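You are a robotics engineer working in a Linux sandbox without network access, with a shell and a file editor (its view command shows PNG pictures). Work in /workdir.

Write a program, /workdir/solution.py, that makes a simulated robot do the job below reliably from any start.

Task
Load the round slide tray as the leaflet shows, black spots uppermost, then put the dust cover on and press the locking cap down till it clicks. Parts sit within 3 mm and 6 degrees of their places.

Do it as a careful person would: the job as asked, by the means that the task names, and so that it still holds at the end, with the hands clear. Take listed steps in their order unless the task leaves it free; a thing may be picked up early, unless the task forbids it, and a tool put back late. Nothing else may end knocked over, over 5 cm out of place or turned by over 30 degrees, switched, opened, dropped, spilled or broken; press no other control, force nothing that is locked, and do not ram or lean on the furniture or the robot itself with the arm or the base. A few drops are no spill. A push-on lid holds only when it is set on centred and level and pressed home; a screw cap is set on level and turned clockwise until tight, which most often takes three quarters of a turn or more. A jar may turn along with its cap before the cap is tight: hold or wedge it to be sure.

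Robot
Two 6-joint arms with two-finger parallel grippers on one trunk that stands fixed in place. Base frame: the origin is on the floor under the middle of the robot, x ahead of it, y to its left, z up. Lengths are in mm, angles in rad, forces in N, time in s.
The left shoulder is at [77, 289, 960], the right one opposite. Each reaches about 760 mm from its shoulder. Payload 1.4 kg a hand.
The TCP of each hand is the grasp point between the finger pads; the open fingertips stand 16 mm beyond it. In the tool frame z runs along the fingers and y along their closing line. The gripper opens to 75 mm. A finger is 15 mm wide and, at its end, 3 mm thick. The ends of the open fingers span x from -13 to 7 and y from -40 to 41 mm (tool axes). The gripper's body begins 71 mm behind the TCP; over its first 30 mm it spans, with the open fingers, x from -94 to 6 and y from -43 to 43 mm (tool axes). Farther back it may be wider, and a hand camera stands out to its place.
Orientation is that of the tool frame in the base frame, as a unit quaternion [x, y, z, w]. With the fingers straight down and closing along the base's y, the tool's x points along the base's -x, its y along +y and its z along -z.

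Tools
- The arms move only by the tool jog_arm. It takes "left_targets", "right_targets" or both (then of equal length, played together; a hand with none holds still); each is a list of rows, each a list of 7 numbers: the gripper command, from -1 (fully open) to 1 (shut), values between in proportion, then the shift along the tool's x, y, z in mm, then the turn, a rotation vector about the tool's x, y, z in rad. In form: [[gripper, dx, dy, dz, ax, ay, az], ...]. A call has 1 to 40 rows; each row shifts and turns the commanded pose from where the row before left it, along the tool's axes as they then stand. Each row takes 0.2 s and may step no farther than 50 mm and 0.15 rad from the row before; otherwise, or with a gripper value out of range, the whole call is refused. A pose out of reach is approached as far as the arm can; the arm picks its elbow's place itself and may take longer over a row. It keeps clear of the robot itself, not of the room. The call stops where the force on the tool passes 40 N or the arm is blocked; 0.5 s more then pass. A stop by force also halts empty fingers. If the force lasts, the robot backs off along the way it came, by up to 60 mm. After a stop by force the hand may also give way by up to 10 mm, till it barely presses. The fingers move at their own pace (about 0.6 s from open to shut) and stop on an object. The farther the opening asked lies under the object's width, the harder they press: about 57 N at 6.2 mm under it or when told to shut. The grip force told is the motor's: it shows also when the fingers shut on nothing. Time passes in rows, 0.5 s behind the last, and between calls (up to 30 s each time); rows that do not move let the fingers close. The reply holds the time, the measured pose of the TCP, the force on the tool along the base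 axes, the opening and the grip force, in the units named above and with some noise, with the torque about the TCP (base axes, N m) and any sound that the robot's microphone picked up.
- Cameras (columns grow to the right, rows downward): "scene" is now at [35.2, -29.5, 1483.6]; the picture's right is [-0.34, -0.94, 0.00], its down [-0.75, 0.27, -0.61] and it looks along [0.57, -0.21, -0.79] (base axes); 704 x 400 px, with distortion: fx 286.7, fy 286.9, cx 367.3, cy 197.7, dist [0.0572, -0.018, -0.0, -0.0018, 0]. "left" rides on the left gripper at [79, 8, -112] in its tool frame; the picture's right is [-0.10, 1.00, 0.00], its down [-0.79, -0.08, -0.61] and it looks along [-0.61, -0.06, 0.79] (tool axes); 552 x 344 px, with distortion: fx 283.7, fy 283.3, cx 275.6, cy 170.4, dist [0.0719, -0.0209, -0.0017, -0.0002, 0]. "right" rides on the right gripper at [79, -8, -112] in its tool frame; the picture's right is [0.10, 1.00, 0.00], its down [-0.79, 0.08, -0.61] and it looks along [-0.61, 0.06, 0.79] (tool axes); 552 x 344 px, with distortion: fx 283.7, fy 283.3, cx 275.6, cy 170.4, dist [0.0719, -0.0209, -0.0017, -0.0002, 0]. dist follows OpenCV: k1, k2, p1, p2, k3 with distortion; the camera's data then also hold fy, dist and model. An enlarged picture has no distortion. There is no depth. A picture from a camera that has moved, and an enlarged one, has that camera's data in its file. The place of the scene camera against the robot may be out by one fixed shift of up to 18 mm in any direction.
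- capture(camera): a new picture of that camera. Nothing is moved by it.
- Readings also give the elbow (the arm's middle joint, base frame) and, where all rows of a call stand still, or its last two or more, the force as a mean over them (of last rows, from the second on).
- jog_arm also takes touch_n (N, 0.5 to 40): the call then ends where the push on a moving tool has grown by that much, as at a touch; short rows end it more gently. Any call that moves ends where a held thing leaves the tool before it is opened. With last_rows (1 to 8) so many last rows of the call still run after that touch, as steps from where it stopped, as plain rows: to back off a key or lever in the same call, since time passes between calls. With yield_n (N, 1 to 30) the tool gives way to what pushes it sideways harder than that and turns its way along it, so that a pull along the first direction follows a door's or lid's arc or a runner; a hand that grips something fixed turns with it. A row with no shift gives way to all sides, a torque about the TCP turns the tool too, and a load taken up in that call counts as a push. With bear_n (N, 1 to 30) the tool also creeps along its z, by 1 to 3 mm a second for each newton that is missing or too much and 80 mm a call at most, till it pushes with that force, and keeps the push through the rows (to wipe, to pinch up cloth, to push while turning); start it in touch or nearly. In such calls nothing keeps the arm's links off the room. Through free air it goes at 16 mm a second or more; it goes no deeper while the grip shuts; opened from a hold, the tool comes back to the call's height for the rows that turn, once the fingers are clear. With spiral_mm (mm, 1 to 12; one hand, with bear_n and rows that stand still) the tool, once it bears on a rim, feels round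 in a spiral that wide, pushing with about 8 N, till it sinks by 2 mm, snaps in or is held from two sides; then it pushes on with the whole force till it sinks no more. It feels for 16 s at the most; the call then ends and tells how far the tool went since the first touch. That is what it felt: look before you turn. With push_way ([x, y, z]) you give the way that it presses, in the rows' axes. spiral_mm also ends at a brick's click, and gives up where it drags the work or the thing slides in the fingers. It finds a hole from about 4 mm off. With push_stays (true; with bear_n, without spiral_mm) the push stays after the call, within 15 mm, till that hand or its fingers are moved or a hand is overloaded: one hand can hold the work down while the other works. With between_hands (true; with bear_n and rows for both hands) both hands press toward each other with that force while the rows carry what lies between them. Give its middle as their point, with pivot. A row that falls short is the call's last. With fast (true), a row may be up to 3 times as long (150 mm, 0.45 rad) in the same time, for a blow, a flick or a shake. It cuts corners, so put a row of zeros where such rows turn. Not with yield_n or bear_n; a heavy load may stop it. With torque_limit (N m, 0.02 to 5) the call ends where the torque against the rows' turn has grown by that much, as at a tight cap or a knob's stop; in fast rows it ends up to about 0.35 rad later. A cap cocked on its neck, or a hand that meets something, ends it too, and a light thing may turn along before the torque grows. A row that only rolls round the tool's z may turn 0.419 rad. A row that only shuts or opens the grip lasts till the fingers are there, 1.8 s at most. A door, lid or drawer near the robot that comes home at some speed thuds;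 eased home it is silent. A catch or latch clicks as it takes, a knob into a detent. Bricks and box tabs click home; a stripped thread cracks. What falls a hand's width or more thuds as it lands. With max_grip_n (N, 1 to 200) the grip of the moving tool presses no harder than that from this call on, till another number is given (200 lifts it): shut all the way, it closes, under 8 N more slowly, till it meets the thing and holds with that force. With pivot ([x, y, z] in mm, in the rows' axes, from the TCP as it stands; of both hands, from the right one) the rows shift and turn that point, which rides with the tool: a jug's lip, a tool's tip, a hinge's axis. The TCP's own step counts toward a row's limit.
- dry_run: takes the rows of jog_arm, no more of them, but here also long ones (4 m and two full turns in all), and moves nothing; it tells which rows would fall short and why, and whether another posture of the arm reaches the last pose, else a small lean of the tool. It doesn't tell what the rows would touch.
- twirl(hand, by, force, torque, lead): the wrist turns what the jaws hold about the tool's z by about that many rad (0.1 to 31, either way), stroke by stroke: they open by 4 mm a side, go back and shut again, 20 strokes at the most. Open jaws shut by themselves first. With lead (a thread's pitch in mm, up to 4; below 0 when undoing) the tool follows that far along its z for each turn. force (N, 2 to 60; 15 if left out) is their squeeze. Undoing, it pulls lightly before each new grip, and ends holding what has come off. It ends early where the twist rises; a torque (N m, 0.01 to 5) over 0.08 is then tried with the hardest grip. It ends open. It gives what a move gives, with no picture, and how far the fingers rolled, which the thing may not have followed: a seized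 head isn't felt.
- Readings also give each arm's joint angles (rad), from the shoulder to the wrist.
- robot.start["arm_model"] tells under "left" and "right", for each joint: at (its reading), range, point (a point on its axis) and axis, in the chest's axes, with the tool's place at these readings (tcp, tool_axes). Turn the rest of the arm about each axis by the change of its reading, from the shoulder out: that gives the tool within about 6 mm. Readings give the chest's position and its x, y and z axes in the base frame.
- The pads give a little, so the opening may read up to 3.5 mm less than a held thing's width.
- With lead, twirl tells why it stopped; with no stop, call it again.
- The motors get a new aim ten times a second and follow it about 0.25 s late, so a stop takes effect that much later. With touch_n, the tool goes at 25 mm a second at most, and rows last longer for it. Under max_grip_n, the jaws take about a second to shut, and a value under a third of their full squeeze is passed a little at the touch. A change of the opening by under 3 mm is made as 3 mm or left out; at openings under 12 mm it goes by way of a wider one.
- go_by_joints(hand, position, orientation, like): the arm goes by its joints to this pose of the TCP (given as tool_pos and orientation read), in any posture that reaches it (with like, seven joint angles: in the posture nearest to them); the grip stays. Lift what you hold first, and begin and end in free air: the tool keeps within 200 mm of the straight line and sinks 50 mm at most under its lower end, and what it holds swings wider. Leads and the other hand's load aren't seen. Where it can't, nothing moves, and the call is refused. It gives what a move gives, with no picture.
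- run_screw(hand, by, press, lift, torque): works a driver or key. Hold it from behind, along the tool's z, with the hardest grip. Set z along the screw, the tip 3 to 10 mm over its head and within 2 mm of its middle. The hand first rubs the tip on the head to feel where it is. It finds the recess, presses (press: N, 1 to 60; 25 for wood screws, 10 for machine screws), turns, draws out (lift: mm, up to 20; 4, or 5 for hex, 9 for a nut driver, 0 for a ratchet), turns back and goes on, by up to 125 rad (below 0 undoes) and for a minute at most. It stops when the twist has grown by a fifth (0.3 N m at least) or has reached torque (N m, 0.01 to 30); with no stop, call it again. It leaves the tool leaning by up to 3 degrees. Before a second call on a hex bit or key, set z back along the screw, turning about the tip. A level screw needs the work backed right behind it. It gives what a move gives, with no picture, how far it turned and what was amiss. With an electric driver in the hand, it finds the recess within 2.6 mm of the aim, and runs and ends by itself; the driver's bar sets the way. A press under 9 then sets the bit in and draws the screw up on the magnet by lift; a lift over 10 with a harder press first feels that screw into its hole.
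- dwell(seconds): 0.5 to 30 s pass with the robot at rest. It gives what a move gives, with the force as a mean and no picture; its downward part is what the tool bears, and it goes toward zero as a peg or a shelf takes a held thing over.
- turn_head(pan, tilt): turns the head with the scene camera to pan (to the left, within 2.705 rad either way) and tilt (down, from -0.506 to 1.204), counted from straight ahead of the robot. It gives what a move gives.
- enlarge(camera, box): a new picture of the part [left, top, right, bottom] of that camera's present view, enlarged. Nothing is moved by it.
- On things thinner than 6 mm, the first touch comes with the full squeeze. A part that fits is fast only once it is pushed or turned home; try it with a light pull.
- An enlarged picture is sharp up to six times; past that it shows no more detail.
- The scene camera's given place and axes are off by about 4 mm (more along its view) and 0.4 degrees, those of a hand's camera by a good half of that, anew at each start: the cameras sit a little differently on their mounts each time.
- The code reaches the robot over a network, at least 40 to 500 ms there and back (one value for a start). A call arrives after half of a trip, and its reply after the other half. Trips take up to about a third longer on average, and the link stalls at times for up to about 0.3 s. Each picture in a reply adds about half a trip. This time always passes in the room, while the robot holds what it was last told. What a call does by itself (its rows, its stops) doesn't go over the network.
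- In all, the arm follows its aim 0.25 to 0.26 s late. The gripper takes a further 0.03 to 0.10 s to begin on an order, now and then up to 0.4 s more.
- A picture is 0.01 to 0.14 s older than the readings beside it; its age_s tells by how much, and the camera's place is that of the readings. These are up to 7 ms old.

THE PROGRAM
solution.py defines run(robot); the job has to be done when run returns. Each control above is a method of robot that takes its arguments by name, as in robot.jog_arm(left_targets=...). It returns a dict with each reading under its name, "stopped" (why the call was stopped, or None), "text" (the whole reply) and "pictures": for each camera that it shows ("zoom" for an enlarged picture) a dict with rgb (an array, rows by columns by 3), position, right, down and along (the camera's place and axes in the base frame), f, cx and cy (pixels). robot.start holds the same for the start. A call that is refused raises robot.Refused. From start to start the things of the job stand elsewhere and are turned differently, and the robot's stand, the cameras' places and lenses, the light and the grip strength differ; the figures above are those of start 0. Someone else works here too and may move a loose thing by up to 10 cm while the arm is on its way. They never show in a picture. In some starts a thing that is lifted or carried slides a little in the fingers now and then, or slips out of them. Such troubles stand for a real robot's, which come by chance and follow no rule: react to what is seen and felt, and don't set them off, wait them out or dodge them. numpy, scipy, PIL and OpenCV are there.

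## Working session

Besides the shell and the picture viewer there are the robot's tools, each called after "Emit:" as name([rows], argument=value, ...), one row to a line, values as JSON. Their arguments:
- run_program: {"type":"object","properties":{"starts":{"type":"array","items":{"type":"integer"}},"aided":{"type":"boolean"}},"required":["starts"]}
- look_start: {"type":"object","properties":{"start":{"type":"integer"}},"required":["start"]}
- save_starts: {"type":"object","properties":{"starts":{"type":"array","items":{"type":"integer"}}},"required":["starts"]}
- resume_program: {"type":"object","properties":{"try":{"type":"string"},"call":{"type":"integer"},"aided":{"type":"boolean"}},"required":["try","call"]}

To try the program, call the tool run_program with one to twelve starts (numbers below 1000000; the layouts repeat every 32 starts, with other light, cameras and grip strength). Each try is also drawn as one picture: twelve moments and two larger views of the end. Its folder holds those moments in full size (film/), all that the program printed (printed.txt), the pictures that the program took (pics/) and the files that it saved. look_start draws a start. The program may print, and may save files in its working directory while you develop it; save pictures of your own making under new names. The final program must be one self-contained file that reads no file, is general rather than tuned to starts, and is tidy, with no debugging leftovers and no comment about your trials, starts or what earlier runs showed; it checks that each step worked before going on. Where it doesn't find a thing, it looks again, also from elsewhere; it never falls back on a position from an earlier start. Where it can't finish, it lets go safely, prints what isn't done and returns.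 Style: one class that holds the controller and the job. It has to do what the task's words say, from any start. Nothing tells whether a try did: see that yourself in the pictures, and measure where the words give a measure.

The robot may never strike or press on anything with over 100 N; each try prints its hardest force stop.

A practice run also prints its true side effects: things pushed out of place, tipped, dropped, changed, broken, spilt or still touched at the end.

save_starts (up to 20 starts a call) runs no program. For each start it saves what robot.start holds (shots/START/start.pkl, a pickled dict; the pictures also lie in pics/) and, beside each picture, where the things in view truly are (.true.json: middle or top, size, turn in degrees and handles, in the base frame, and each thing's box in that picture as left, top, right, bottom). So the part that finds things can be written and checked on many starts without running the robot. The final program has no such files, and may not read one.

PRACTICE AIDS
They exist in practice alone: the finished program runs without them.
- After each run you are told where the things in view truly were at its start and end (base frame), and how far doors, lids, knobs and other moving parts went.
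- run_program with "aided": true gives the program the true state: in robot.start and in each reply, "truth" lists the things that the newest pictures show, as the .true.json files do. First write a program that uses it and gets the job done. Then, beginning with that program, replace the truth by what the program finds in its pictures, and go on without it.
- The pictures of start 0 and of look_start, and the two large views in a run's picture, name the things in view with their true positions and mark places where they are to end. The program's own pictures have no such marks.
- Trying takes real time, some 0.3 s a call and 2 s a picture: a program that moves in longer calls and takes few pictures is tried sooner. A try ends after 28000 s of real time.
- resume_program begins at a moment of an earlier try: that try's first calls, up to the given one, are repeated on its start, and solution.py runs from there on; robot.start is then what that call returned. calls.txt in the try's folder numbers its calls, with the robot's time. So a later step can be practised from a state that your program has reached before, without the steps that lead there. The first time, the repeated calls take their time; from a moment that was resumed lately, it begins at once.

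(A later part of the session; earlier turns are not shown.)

```bash
cd /workdir/dev && ls && wc -l p*.py && cat gen.py
```

```text
__pycache__
base.py
build.sh
cal5.pkl
data.py
e1.py
e2.py
e3.py
e4.py
final.py
full.py
gen.py
kin.py
mont.py
old
p1_geom.py
p2_models.py
p3_arm.py
p4_ctrl.py
p5_job.py
redo.py
reg.py
regs.py
sag.pkl
show.py
sm.sh
sol.py
sol_v1.py
sub.py
t1.py
t10.py
t11.py
t12.py
t13.py
t14.py
t15.py
t16.py
t17.py
t18.py
t19.py
t2.py
t20.py
t21.py
t22.py
t23.py
t24.py
t25.py
t26.py
t27.py
t28.py
t29.py
t3.py
t30.py
t31.py
t32.py
t33.py
t34.py
t35.py
t36.py
t37.py
t38.py
t39.py
t4.py
t5.py
t6.py
t7.py
t8.py
t9.py
vis.py
wrap.py
  392 p1_geom.py
  162 p2_models.py
   88 p3_arm.py
  537 p4_ctrl.py
  484 p5_job.py
 1663 total
import os; os.environ['OMP_NUM_THREADS']='1'; os.environ['OPENBLAS_NUM_THREADS']='1'
import pickle,numpy as np,time,sys
from sol import *
from multiprocessing import Pool
class R: pass
_,START=pickle.load(open('/workdir/runs/012_start3/truth.pkl','rb'))
# table frame: origin at a fixed thing of the table
F15=None
STANDS=[((x,y),0) for x in (485,535) for y in (580,630,680)]*2+[((145,470),45),((74,470),45),((110,435),45),((110,505),45)]
STANDS+=[((1006,382),-45),((1006,453),-45),((971,417),-45),((1041,417),-45)]
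def make(seed):
    g=np.random.default_rng(seed); U=g.uniform
    (ox,oy),a=STANDS[seed%len(STANDS)]; T=upright([ox,oy,TABLE],a*DEG)
    while True:
        tray=np.array([U(-110,20),U(-800,-735),0]); cover=np.array([U(-75,0),U(-1130,-980),0]); rack=upright([U(-115 if a>0 else -45,40),U(-500,-400),0],U(-30,30)*DEG)
        cap=np.array([U(-185,130),U(-990,-670),0])
        if min(np.linalg.norm(cap-tray),np.linalg.norm(cap-cover))>125 and np.linalg.norm(tray-cover)>215 and distance_to('rack',apply(inverse(rack),[tray]))[0]>110: break
    r=R(); r.start=START; j=SlideTrayJob(r)
    for h in HANDS: j.state[j.part[h]]=g.normal(size=27)*ARM_DOUBT*.8*(np.arange(27)<15)
    for k,p in (('tray',tray),('cover',cover),('cap',cap)): j.put(k,'table',T@upright(p,U(-3,3)),ON_TABLE)
    j.put('rack','table',T@rack,ON_TABLE)
    for i,c in enumerate('red orange blue pink green yellow purple white'.split()):
        j.racked[i]=c; j.put(c,'rack',j.place('rack')@berth(i),IN_SLOT)
    for k in ('tray','cover','cap','rack'): j.note_ground(k)
    return j,a
def one(seed):
    j,a=make(seed); bad=[]; tilts=[]
    where={k:j.spot(k)[:2].round().astype(int).tolist() for k in ('tray','cover','cap','rack')}
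    if j.distance(j.nearest('tray')[0],'tray')>FAR: bad.append('fartray')
    try: j.plan_turn(2)
    except RuntimeError: bad.append('turn')
    for s in (2,0,3):
        try: tilts.append(round(j.plan_slide(s)[1]/DEG))
        except RuntimeError: bad.append(ORDER[s])
    for th in ('cover','cap'):
        for _ in range(3):
            h=j.nearest(th)[0]
            if j.distance(h,th)<FAR: break
            p=j.plan_draw(h,th)
            if p is None: bad.append('draw'+th); break
            j.put(th,'table',frame(p[2])@j.place(th),ON_TABLE); j.note_ground(th)
        if th=='cover' and np.linalg.norm(from_plate(j.spot(th))[:2])<=42:
            way=j.way_out(th,j.spot(th),58)
            if all(j.round_grasp(j.nearest(th)[0],th,j.spot(th)+75*s,0.,.55) is None for s in COMPASS): bad.append('out')
            else: j.put(th,'table',frame(way)@j.place(th),ON_TABLE); j.note_ground(th)
        p=j.plan_round(th); tilts.append(p and round(p[1]/DEG))
        if not p: bad.append(th)
        j.put(th,'tray',raised(j.place('tray'),ON_TRAY[th]),ON_PIN)
    return seed,a,bad,tilts,where,round(heading(j.place('rack')[:3,0])/DEG)
if __name__=='__main__':
    with Pool(2) as p: out=p.map(one,eval(sys.argv[1]),2)
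    for a in (0,45,-45): print(a,sum(o[1]==a for o in out),'failed',sum(o[1]==a and bool(o[2]) for o in out))
    for o in out:
        if o[2]: print(*o)
```

```bash
cd /workdir/dev && cat p4_ctrl.py
```

```text
# ---------------------------------------------------------------- controller and job

HANDS = ("left", "right")
OTHER = {"left": "right", "right": "left"}
THINGS = ("tray", "rack", "cover", "cap") + ORDER

# What is estimated for an arm, with its scatter before the first look: the joints' offsets and
# gains, the foot's shift, the camera's shift and turn on its mount, and the tool's play, which
# changes as the arm moves. SAG is how far each joint gives per mm of lever beyond LEVER.
OFFSETS, GAINS, FOOT, MOUNT, PLAY = slice(0, 6), slice(6, 12), slice(12, 15), slice(15, 21), slice(21, 27)
ARM_DOUBT = np.array([0.015, 0.01, 0.01, 0.03, 0.035, 0.045] + [0.007] * 6 + [8, 5, 2]
                     + [1.7] * 3 + [0.003] * 3 + [0.9] * 3 + [0.003] * 3)
SAG, LEVER = np.array([0, 1.7e-5, 2.1e-5, 5e-5, 0, 0]), np.array([0, 400, 280, 120, 0, 0])
DOUBTS = {"left": ARM_DOUBT, "right": ARM_DOUBT, "scene": [10.0] * 3 + [0.006] * 3, "table": [2.0],
          **{thing: [0.0] * 6 for thing in THINGS}}

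# How far a thing may shift and turn in its own frame, by what carries it.
ON_TABLE = np.array([25.0, 25.0, 0, 0, 0, 0.12])
IN_SLOT = np.array([4.0, 0.7, 2.0, 0.03, 0.04, 0.015])
IN_PINCH = np.array([4.0, 0.15, 4.0, 0.006, 0.12, 0.006])
IN_GRIP = np.array([2.5, 2.5, 2.5, 0.04, 0.04, 0])
ON_PIN = np.array([2.0, 2.0, 8.0, 0.04, 0.04, 0])

# The least count and share of edge points that must agree for a thing to count as seen.
SEEN = {"tray": (40, 0.5), "rack": (30, 0.6), "cover": (25, 0.5), "cap": (13, 0.55), **dict.fromkeys(ORDER, (12, 0.5))}

# The height at which a hand crosses the table, and that of the leaflets that stand round the parts.
CROSSING, LEAFLET_TOP = TABLE + 160, TABLE + 285
COMPASS = radial(np.arange(24) * math.tau / 24)
# Where things are held: a slide in its own frame, the others by height over their foot.
SLIDE_HOLD, HOLDS = np.array([0, 0, 16.0]), {"cover": 28.5, "cap": 13.0, "tray": 75.0}
WIDTHS = {"cover": 2 * KNOB_R, "cap": 2 * CAP_R, "tray": 2 * PIN_R}
# Beyond this distance from an arm a thing is first drawn nearer, by the first of these grips that reaches it:
# tilt in degrees, height, how far short of its middle, least bend of the elbow.
FAR = 660.0
FLAT_GRIPS = {"cover": ((50, 29, 0, 0.7), (55, 29, 0, 0.6), (60, 31, 0, 0.5), (63, 33, 0, 0.45), (66, 36, 0, 0.36),
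                        (66, 36, 5, 0.36), (66, 36, 10, 0.36), (66, 36, 15, 0.34)),
              "cap": ((45, 13, 0, 0.6), (50, 13, 0, 0.5), (55, 15, 0, 0.45), (58, 18, 0, 0.4), (61, 22, 0, 0.34),
                      (61, 22, 4, 0.32)),
              "tray": ((50, 75, 0, 0.8), (60, 75, 0, 0.7), (70, 75, 0, 0.5), (75, 77, 0, 0.36))}
# The heights at which the cover and the cap end on the tray.
ON_TRAY = {"cover": 42.0, "cap": 76.0}


def name_of(thing):
    return thing + " slide" if thing in ORDER else thing


class SlideTrayJob:
    """Keeps an estimate of the arms and the parts, moves the arms by it, and does the job's steps."""

    def __init__(self, robot):
        self.robot, self.now = robot, robot.start
        self.arms = {hand: make_arm(robot.start, hand) for hand in HANDS}
        self.read, self.clicked, self.margin = {}, False, 16.0
        self.take(robot.start)
        self.aim = dict(self.read)
        self.lead = {hand: np.zeros(6) for hand in HANDS}
        self.jaws = {hand: robot.start[hand + "_width"] for hand in HANDS}
        self.lens = {hand: make_view(robot.start["pictures"][hand]) for hand in HANDS}
        self.mounts = {hand: inverse(self.read[hand]) @ self.lens[hand].pose for hand in HANDS}
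        for hand in HANDS:
            self.lens[hand].camera = hand
        ends = np.cumsum([len(doubt) for doubt in DOUBTS.values()])
        self.part = {name: np.arange(end - len(doubt), end) for (name, doubt), end in zip(DOUBTS.items(), ends)}
        self.forget()

    # ------------------------------------------------------------ the estimate

    def forget(self):
        self.doubt = np.diag(np.concatenate(list(DOUBTS.values())) ** 2)
        self.state = np.zeros(len(self.doubt))
        self.carrier, self.rest, self.freedom, self.origin = {}, {}, {}, {}
        self.racked, self.loaded, self.astray = dict.fromkeys(range(8), "any"), [], set()
        self.ground, self.home = np.abs(COMPASS) @ PLATE_HALF + 60, {}

    def take(self, reply):
        self.now = reply
        self.clicked |= any(sound in str(reply.get("heard")) for sound in ("snap", "click"))
        for hand in HANDS:
            rotation = Rotation.from_quat(reply[hand + "_orientation"]).as_matrix()
            self.read[hand] = frame(reply[hand + "_tool_pos"], rotation)

    def joints(self, hand):
        return np.array(self.now[hand + "_joint angles"])[JOINTS]

    def correction(self, hand, joints, state):
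        """Takes a pose of the tool as it is read to where it truly is."""
        arm, values = self.arms[hand], state[self.part[hand]]
        read, slope = forward(arm, joints)
        error = values[OFFSETS] + values[GAINS] * (joints - arm.at) - SAG * (slope[2] + LEVER)
        return frame(values[FOOT]) @ forward(arm, joints + error)[0] @ inverse(read)

    def place(self, thing, state=None):
        """The true pose of a hand, the table or a thing."""
        state = self.state if state is None else state
        values = state[self.part[thing]]
        if thing == "table":
            return frame(Z * (TABLE + values[0]))
        if thing in HANDS:
            return self.correction(thing, self.joints(thing), state) @ self.read[thing] @ nudge(values[PLAY])
        return self.place(self.carrier[thing], state) @ self.rest[thing] @ nudge(values)

    def spot(self, thing):
        return self.place(thing)[:3, 3]

    def held(self, hand):
        return next((thing for thing, carrier in self.carrier.items() if carrier == hand), None)

    def put(self, thing, carrier, pose, freedom, share=1.0, pivot=(0, 0, 0)):
        """Believe a thing to have this pose on a carrier, to within a share of its freedom about a pivot."""
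        if carrier == "table" and thing not in ORDER:
            pose = upright([*pose[:2, 3], self.spot("table")[2]], heading(pose[:3, 0]))
        lever = np.eye(6)
        lever[:3, 3:] = np.cross(pivot, np.eye(3)).T
        self.carrier[thing], self.rest[thing] = carrier, inverse(self.place(carrier)) @ pose
        self.freedom[thing] = lever @ np.diag(freedom ** 2) @ lever.T
        part = self.part[thing]
        self.state[part] = self.doubt[part, :] = self.doubt[:, part] = 0
        self.loosen(thing, share)

    def loosen(self, thing, share):
        """Allow that a thing has moved by this share of its freedom."""
        self.doubt[np.ix_(self.part[thing], self.part[thing])] += self.freedom[thing] * share ** 2

    def forget_play(self, hand, before):
        step = step_of(inverse(before) @ self.read[hand])
        kept = math.exp(-(np.linalg.norm(step[:3]) + 200 * np.linalg.norm(step[3:])) / 200)
        part = self.part[hand][PLAY]
        self.state[part] *= kept
        self.doubt[part, :] *= kept
        self.doubt[:, part] *= kept
        self.doubt[part, part] += (1 - kept ** 2) * ARM_DOUBT[PLAY] ** 2

    def eye(self, view, state):
        """The true pose of the camera that took the latest picture."""
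        values = state[self.part[view.camera]]
        if view.camera == "scene":
            return frame(values[:3]) @ view.read @ frame(rotation=turn(values[3:]))
        return self.place(view.camera, state) @ self.mounts[view.camera] @ nudge(values[MOUNT])

    def sight(self, view, thing, state):
        """A thing's pose in a camera's frame, and how that changes with the estimate."""
        chain = [thing]
        while chain[-1] in self.carrier:
            chain.append(self.carrier[chain[-1]])
        eye, pose = self.eye(view, state), self.place(thing, state)
        slope = np.zeros((6, len(state)))
        for name in {view.camera, *chain}:
            for i in self.part[name]:
                other = state + 1e-4 * (np.arange(len(state)) == i)
                moved_eye = self.eye(view, other) if name == view.camera else eye
                moved_pose = self.place(thing, other) if name in chain else pose
                slope[:, i] = step_of(inverse(pose) @ eye @ inverse(moved_eye) @ moved_pose) / 1e-4
        return inverse(eye) @ pose, slope

    def learn(self, view, thing, fit):
        """Work a fit into the estimate by an iterated Kalman step; a large surprise means the thing has moved."""
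        measured = inverse(view.pose) @ fit.pose
        noise = np.diag([0.8 if view.camera == "scene" else 0.25] * 3 + [0.002 if thing == "tray" else 0.006] * 3) ** 2
        state = self.state
        for _ in range(2):
            seen, slope = self.sight(view, thing, state)
            miss = step_of(inverse(seen) @ measured) + slope @ (state - self.state)
            for share in (0, 0.3, 1, 3) if state is self.state else (0,):
                self.loosen(thing, share)
                trust = np.linalg.solve(np.eye(6) + fit.firmness @ (slope @ self.doubt @ slope.T + noise), fit.firmness)
                self.trace("surprise", share, miss @ trust @ miss)
                if miss @ trust @ miss < 20:
                    break
            gain = self.doubt @ slope.T @ trust
            state = self.state + gain @ miss
        self.state = state
        self.doubt = self.doubt - gain @ slope @ self.doubt
        self.doubt = (self.doubt + self.doubt.T) / 2
        view.pose = self.eye(view, state)

    def trace(self, *args):
        pass

    # ------------------------------------------------------------ looking

    def picture(self, camera, box=None):
        if box is None:
            view = make_view(self.robot.capture(camera=camera)["pictures"][camera])
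        else:
            view = make_view(self.robot.enlarge(camera=camera, box=box)["pictures"]["zoom"])
        view.camera, view.read = camera, view.pose
        if camera in HANDS:
            self.read[camera] = view.read @ inverse(self.mounts[camera])
        view.pose = self.eye(view, self.state)
        self.mask(view)
        return view

    def close_up(self, view, points, margin):
        """A new picture of the part of an earlier view that holds these points, no finer than the models."""
        if view.camera in HANDS:
            view.pose = self.eye(view, self.state)
        size, pixels = np.array(view.clear.shape[::-1]), project(view, points)
        scale = view.f[0] / np.linalg.norm(points.mean(0) - view.pose[:3, 3])
        share = max(((np.ptp(pixels, axis=0) + 2 * margin * scale) / size).max(), 0.4 * scale, 1 / 6)
        if share > 0.75:
            return self.picture(view.camera)
        corner = np.clip((pixels.min(0) + pixels.max(0) - share * size) / 2, 0, size * (1 - share))
        return self.picture(view.camera, np.r_[corner, corner + share * size].astype(int).tolist())

    def mask(self, view, sought=None):
        """Mark what the robot's plate, the hands and their loads hide in a picture."""
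        view.clear[:] = 1
        for y in np.arange(-10, 10) / 10:
            piece = PLATE + PLATE_HALF * [(x, y + dy, z) for x in (0, 1) for dy in (0, 0.1) for z in (-1, 1)]
            if apply(inverse(view.pose), piece)[:, 2].min() > 5:
                blank(view, piece, 3)
        for hand in HANDS:
            load, tool = self.held(hand), self.place(hand)
            pieces = [apply(tool, piece) for piece in hand_pieces(max(self.now[hand + "_width"], 3.0))]
            if load and load == sought and hand == view.camera and load != "cover":
                pieces = []
            if load not in (None, sought, "cover"):
                pieces.append(apply(self.place(load), corners(load)))
            for piece in pieces:
                if apply(inverse(view.pose), piece)[:, 2].min() > 5:
                    blank(view, piece, 5 if hand == view.camera else 0 if load == sought == "cap" else 3)

    def outline(self, view, thing):
        """A thing's edge model, less what other things hide."""
        if thing not in ORDER:
            return {"tray": lambda eye: tray_edges(eye, self.loaded), "rack": lambda eye: rack_edges(eye, self.racked),
                    "cover": cover_edges, "cap": cap_edges}[thing]
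        back = inverse(self.place(thing))
        others = [back @ self.place(colour) for colour in ORDER if colour != thing]
        to_tray, to_rack = (inverse(back @ self.place(name)) for name in ("tray", "rack"))
        to_tool = inverse(back @ self.place(view.camera)) if self.carrier[thing] == view.camera else None

        def model(eye):
            edges = slide_edges(eye, thing)
            points = edges[:, :3]
            hidden = (np.abs(apply(to_rack, points)) < [RACK_HALF + 2, 145, RACK_TOP + 2]).all(1)
            for radius, top in ((TRAY_R, RIM_TOP + 1), (HUB_R + 1, HUB_TOP + 1), (PIN_R + 1, PIN_TOP + 1)):
                hidden |= behind_post(apply(to_tray, points), apply(to_tray, eye), radius, top)
            for other in others:
                hidden |= behind_slide(points, eye, other, 1.0)
            if to_tool is not None:
                hidden |= (apply(to_tool, points) @ [0.85, 0, 0.53]) < 15
            return edges[~hidden]
        return model

    def measure(self, view, thing):
        """Fit a thing to a picture near where it is believed to be.

        Gives True if it is seen there, False if it isn't, and None if too little of it could be in sight.
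        """
        self.mask(view, thing)
        model, (seen, slope) = self.outline(view, thing), self.sight(view, thing, self.state)
        if in_sight(view, apply(self.place(thing), model(inverse(seen)[:3, 3])[:, :3])).sum() < 1.4 * SEEN[thing][0]:
            self.trace("out of sight", thing)
            return None
        spread = slope @ self.doubt @ slope.T + self.freedom[thing] / 2 + np.diag([0.6] * 3 + [0.004] * 3) ** 2
        fit = match(view, self.place(thing), model, spread)
        self.trace("fit", view, thing, fit, model)
        if fit.share < SEEN[thing][1]:
            return False
        if fit.agree < SEEN[thing][0]:
            return None
        if thing == "tray" and self.carrier.get("cover", "table") == "table":
            steps = tray_steps(view, fit.pose, self.loaded)
            if steps:
                self.trace("steps", steps)
                fit = match(view, fit.pose @ upright(0 * Z, steps * PITCH), model, spread)
                self.put(thing, "table", fit.pose, ON_TABLE)
                if fit.share < SEEN[thing][1]:
                    return False
        self.learn(view, thing, fit)
        self.astray.discard(thing)
        return True

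    def look(self, hand, *things):
        """Measure these things in one picture of a hand's camera; gives the first that is missing, if any."""
        points = np.vstack([apply(self.place(thing), corners(thing)) for thing in things])
        view = self.close_up(self.lens[hand], points, 25)
        return next((thing for thing in things if self.measure(view, thing) is False), None)

    def check(self, hand, *things):
        """Look at these things, and break off the step if one that isn't in a hand has gone."""
        missing = self.look(hand, *things)
        if missing and self.carrier[missing] not in HANDS:
            self.astray.add(missing)
            raise InterruptedError(f"the {name_of(missing)} is not where it was")

    def seek(self, thing, view, centre, half):
        """Look for a thing in its place on another; else search a square of the table and check close-ups.

        Gives the thing's place by that camera's own data, or None.
        """
        base = self.carrier.get(thing, "table")
        if base != "table":
            close = self.close_up(view, apply(self.place(base), corners(base)), 40)
            if self.measure(close, base) and self.measure(close, thing):
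                return self.spot(thing)
        covered = thing == "tray" and self.carrier.get("cover") == "tray"
        parts, yaws = pattern("covered tray" if covered else thing, self.racked)
        if thing == "tray" and thing in self.carrier:
            yaws = [heading(self.place(thing)[:3, 0])]
        taken = [self.spot(name) for name in ("tray", "cover") if self.carrier.get(name) == "table" and name != thing]
        for guess in search(view, parts, yaws, centre, half, 5):
            if any(np.linalg.norm((guess[:3, 3] - spot)[:2]) < TRAY_R for spot in taken):
                continue
            close = self.close_up(view, apply(guess, corners(thing)), 70)
            for pose in search(close, parts, yaws, guess[:3, 3], 50, 3, 2.0):
                for yaw in (0, 10, -10) if thing == "tray" else (0,):
                    saved = copy.deepcopy((self.state, self.doubt, self.rest, self.carrier, self.freedom, self.astray))
                    self.put(thing, "table", pose @ upright(0 * Z, yaw * DEG), ON_TABLE, 0.3)
                    if self.measure(close, thing) and (thing != "rack" or self.sort_rack(close)):
                        self.note_ground(thing)
                        return apply(close.read @ inverse(close.pose), self.spot(thing))
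                    self.state, self.doubt, self.rest, self.carrier, self.freedom, self.astray = saved
                    close.pose = self.eye(close, self.state)
        return None

    def note_ground(self, thing):
        """Note where a thing was found; the table round it and from there to the robot counts as free."""
        pose = self.place(thing)
        front = math.copysign(150, inverse(pose)[0, 3]) * X
        points = [berth(i)[:3, 3] + shift for i in (0, 7) for shift in (0, front)] if thing == "rack" else [0 * Z]
        self.ground = np.maximum(self.ground, (apply(pose, points) @ COMPASS.T).max(0) + 100)
        self.home[thing] = pose[:3, 3]

    def sort_rack(self, view):
        """Tell the slides in the rack apart, or check those that are known."""
        rack = self.place("rack")
        if "any" not in self.racked.values():
            return all(slide_shows(view, rack @ berth(i), colour) > 0.3 for i, colour in self.racked.items())
        table = np.array([[slide_shows(view, rack @ berth(i), colour) for colour in ORDER] for i in range(8)])
        slots, colours = linear_sum_assignment(-table)
        if table[slots, colours].min() < 0.3:
            return False
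        self.racked = {int(i): ORDER[k] for i, k in zip(slots, colours)}
        for i, colour in self.racked.items():
            self.put(colour, "rack", rack @ berth(i), IN_SLOT, 0.4)
        return True

    def find(self, thing):
        """Find a thing on the table with the scene camera, or failing that with the hands' cameras."""
        self.trace("find", thing)
        centre, half = (self.spot(thing), 200) if thing in self.carrier else (np.array([450, 0, TABLE]), 640)
        centre = np.r_[centre[:2], TABLE]
        self.park()
        for pan, tilt in ((0.0, 1.0), (-0.5, 1.1), (0.5, 1.1)):
            self.take(self.robot.turn_head(pan=pan, tilt=tilt))
            spot = self.seek(thing, self.picture("scene"), centre, half)
            if spot is not None:
                return spot
        for hand in HANDS:
            foot = self.arms[hand].points[0]
            for point in (centre, np.r_[foot[:2] + [380, 0], TABLE], np.r_[foot[:2] * [1, 1.4] + [160, 0], TABLE]):
                pose = self.viewpoint(hand, point, 400)
                if pose is not None:
                    self.reach(hand, pose)
                    spot = self.seek(thing, self.picture(hand), centre, half)
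                    if spot is not None:
                        return spot
            self.park(hand)
        raise RuntimeError(f"the {name_of(thing)} was not found")

    def inspect(self, hand, thing, swing=0.0, tilt=20 * DEG, distance=260):
        """Take a hand's camera to a thing on the table, if it can get a view of it, and check it."""
        for more in (0, 70, 140):
            pose = self.viewpoint(hand, self.spot(thing) + Z * 20, distance + more, swing, tilt)
            if pose is not None:
                self.reach(hand, pose)
                return self.check(hand, thing)

    # ------------------------------------------------------------ choosing poses

    def command(self, hand, pose, guess=None):
        """The pose to read and the joint angles at which the tool truly has this pose; no angles if out of reach."""
        joints = solve_joints(self.arms[hand], pose, guess)
        if joints is None:
            return inverse(self.correction(hand, self.joints(hand), self.state)) @ pose, None
        read = inverse(self.correction(hand, joints, self.state)) @ pose
        return read, solve_joints(self.arms[hand], read, joints)

    def room(self, points, but=None):
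        """How far each of these points is from the things on the table."""
        things = [thing for thing, carrier in self.carrier.items() if carrier == "table" and thing != but]
        return np.min([distance_to(thing, apply(inverse(self.place(thing)), points)) for thing in things]
                      + [np.full(len(points), np.inf)], axis=0)

    def reachable(self, hand, *poses, slack=0.1, bend=0.55, low=False):
        """Whether the arm has these poses clear of everything, with this slack in its joints and bend in its elbow.

        A low pose may have the hand's camera just over the table. Under the height of the leaflets,
        which lean away from the parts, the hand has to stay over the free ground.
        """
        for pose in poses:
            balls, radii = apply(pose, HAND_BALLS[:, :3]), HAND_BALLS[:, 3]
            heights = balls[:, 2] - TABLE
            to_leaflets = np.maximum((self.ground - balls @ COMPASS.T).min(1) + 0.25 * heights, balls[:, 2] - LEAFLET_TOP)
            to_rest = np.min([heights + 15 * low, self.room(balls), np.linalg.norm(from_plate(balls), axis=1)], axis=0)
            if (to_leaflets < radii).any() or (to_rest - radii)[2:].min() < 6:
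                return False
        return all(self.in_range(hand, pose, slack, bend) for pose in poses)

    def in_range(self, hand, pose, slack, bend):
        """Whether the joints allow a pose, and the robot's own guard against touching itself does."""
        arm, (read, joints) = self.arms[hand], self.command(hand, pose)
        if joints is None or joints[2] < bend or np.minimum(joints - arm.limits[:, 0], arm.limits[:, 1] - joints).min() < slack:
            return False
        to_foot = np.linalg.norm((apply(read, HAND_BALLS[:, :3]) - arm.points[0])[:, :2], axis=1) - 50 - HAND_BALLS[:, 3]
        to_plate = np.linalg.norm(from_plate(apply(read, HAND_SKIN)), axis=1)
        return min(to_foot.min(), to_plate.min()) >= self.margin + 50 * slack

    def bearing(self, hand, point):
        return heading(point - self.arms[hand].points[0])

    def distance(self, hand, thing):
        return np.linalg.norm((self.spot(thing) - self.arms[hand].points[0])[:2])

    def nearest(self, thing):
        return sorted(HANDS, key=lambda hand: self.distance(hand, thing))

    def viewpoint(self, hand, point, distance, swing=0.0, tilt=20 * DEG, apart_from=None):
        """A pose within reach whose camera has this point in the clear part of its picture, or None."""
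        mount = self.mounts[hand]
        target = apply(mount, unit(np.array([0, -0.3, 1])) * distance)
        ways = [(a, b) for a in np.arange(-90, 91, 15) * DEG for b in np.arange(-30, 51, 10) * DEG]
        for other_swing, other_tilt in sorted(ways, key=lambda way: abs(way[0] - swing) + 1.2 * abs(way[1] - tilt)):
            rotation = pointing(self.bearing(hand, point) + other_swing, other_tilt)
            pose = frame(point - rotation @ target, rotation)
            if pose[2, 3] > TABLE + 95 and (apart_from is None or hand_gap(pose, apart_from) > 110):
                if self.reachable(hand, pose):
                    return pose
        return None

    # ------------------------------------------------------------ moving

    def jog(self, hand, poses, rest=2, **options):
        """Play commanded poses as rows; breaks off the step if the arm stops or falls short, or a load is lost."""
        rows, before, short = [], self.read[hand], 0.0
        for pose in list(poses) + [None] * rest:
            start = self.aim[hand]
            pose = start if pose is None else pose
            step = step_of(inverse(start) @ pose)
            count = int(max(np.linalg.norm(step[:3]) / 48, np.linalg.norm(step[3:]) / 0.145)) + 1
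            for share in np.arange(1, count + 1) / count:
                stop = between(start, pose, share)
                rows.append([np.clip(1 - self.jaws[hand] / 37.5, -1, 1), *step_of(inverse(self.aim[hand]) @ stop)])
                self.aim[hand] = stop
        for first in range(0, len(rows), 40):
            self.take(self.robot.jog_arm(**{hand + "_targets": np.round(rows[first:first + 40], 6).tolist()}, **options))
            if self.now["stopped"] or "out of reach" in self.now["text"]:
                self.trace("stopped", self.now["stopped"])
                short = apart(self.aim[hand], self.read[hand])
                self.aim[hand], self.lead[hand] = self.read[hand], np.zeros(6)
                break
        self.forget_play(hand, before)
        for side in HANDS:
            load = self.held(side)
            if load and self.now[side + "_width"] < (0.8 if load in ORDER else 10):
                self.put(load, "table", self.place(load), ON_TABLE)
                self.astray.add(load)
                raise InterruptedError(f"the {name_of(load)} slipped out of the {side} hand")
        if self.now["stopped"]:
            raise InterruptedError(f"the {hand} arm was stopped: {self.now['stopped']}")
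        if short > 20 or "robot's body" in self.now["text"]:
            self.margin += 4
            raise InterruptedError(f"the {hand} arm fell short")

    def move(self, hand, *poses, pace=12.0, **options):
        """Take the tool in straight lines through these true poses."""
        way, last, lead = [], self.aim[hand], self.lead[hand]
        for pose in poses:
            goal = frame(lead[:3]) @ self.command(hand, pose, self.joints(hand))[0] @ frame(rotation=turn(lead[3:]))
            way += [between(last, goal, share) for share in eased(int(apart(last, goal) / pace) + 1)]
            last = goal
        self.jog(hand, way, **options)

    def reach(self, hand, pose, pace=32.0):
        """Cross the table to a true pose: up, over by the joints' way, and down."""
        arm, here = self.arms[hand], self.place(hand)
        stops = [pose]
        if np.linalg.norm((pose - here)[:2, 3]) > 40:
            first, last = (raised(end, max(0, CROSSING - end[2, 3])) for end in (here, pose))
            middle = between(first, last, 0.5)
            stops = [stop for stop in (first, middle, last) if self.reachable(hand, stop, slack=0.03, bend=0.4)] + stops
        joints = [solve_joints(arm, self.aim[hand], self.joints(hand))] + [self.command(hand, stop)[1] for stop in stops]
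        if joints[-1] is None:
            raise InterruptedError(f"a pose is out of the {hand} arm's reach")
        joints = np.array([self.joints(hand) if angles is None else angles for angles in joints])
        lengths = [apart(forward(arm, a)[0], forward(arm, b)[0], 330) + 0.01 for a, b in zip(joints, joints[1:])]
        marks = np.r_[0, np.cumsum(np.maximum(lengths, 250 * np.abs(np.diff(joints, axis=0)).max(1)))]
        way = [forward(arm, [np.interp(share * marks[-1], marks, column) for column in joints.T])[0]
               for share in eased(int(marks[-1] / pace) + 1)]
        self.lead[hand] = np.zeros(6)
        self.jog(hand, way, rest=3)
        self.trace("lag", apart(self.aim[hand], self.read[hand]))
        if apart(self.aim[hand], self.read[hand]) > 35:
            self.aim[hand] = self.read[hand]
            raise InterruptedError(f"the {hand} arm did not arrive")

    def settle(self, hand, pose, within, gaps=(14, 6), point=PINCH, back=Z, twist=0.022):
        """Bring a point of the tool to where the pose has it, within (across, closing line, height).

        The tool trails its command by the joints' friction, which stays alike while they keep their
        direction; so it halts at these gaps before the pose to learn how far the command must lead.
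        """
        across = unit(np.cross(pose[:3, 1], Z))
        axes = np.array([across, np.cross(Z, across), Z])
        for gap in (*gaps, 0, 0, 0, 0):
            goal = frame(back * gap) @ pose
            self.move(hand, goal, rest=1)
            tool = self.place(hand)
            miss = axes @ (apply(goal, point) - apply(tool, point))
            lean = turn_of(tool[:3, :3].T @ goal[:3, :3])
            self.trace("settle", gap, miss, lean)
            if not gap and np.all(np.abs(miss) <= within) and np.linalg.norm(lean) < twist:
                return True
            miss = np.clip(miss, -8, 8) * (1 if gap else np.abs(miss) > np.array(within) * 0.6)
            self.lead[hand] = self.lead[hand] + 0.75 * np.r_[miss @ axes - tool[:3, :3] @ np.cross(lean, point), lean]
        return False

    def grip(self, hand, width, force=200):
        self.jaws[hand] = width
        self.jog(hand, [], rest=1, max_grip_n=force)
        return self.now[hand + "_width"]

    def park(self, *hands):
        """Take hands (by default both) up and aside, out of the scene camera's way."""
        for hand in hands or HANDS:
            azimuth = (50 if hand == "left" else -50) * DEG
            foot = self.arms[hand].points[0] * [1, 1, 0]
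            pose = frame(foot + 230 * radial(np.array(azimuth)) + Z * (TABLE + 330), pointing(azimuth, 30 * DEG))
            if np.linalg.norm(self.spot(hand) - pose[:3, 3]) > 25:
                self.reach(hand, pose)
```

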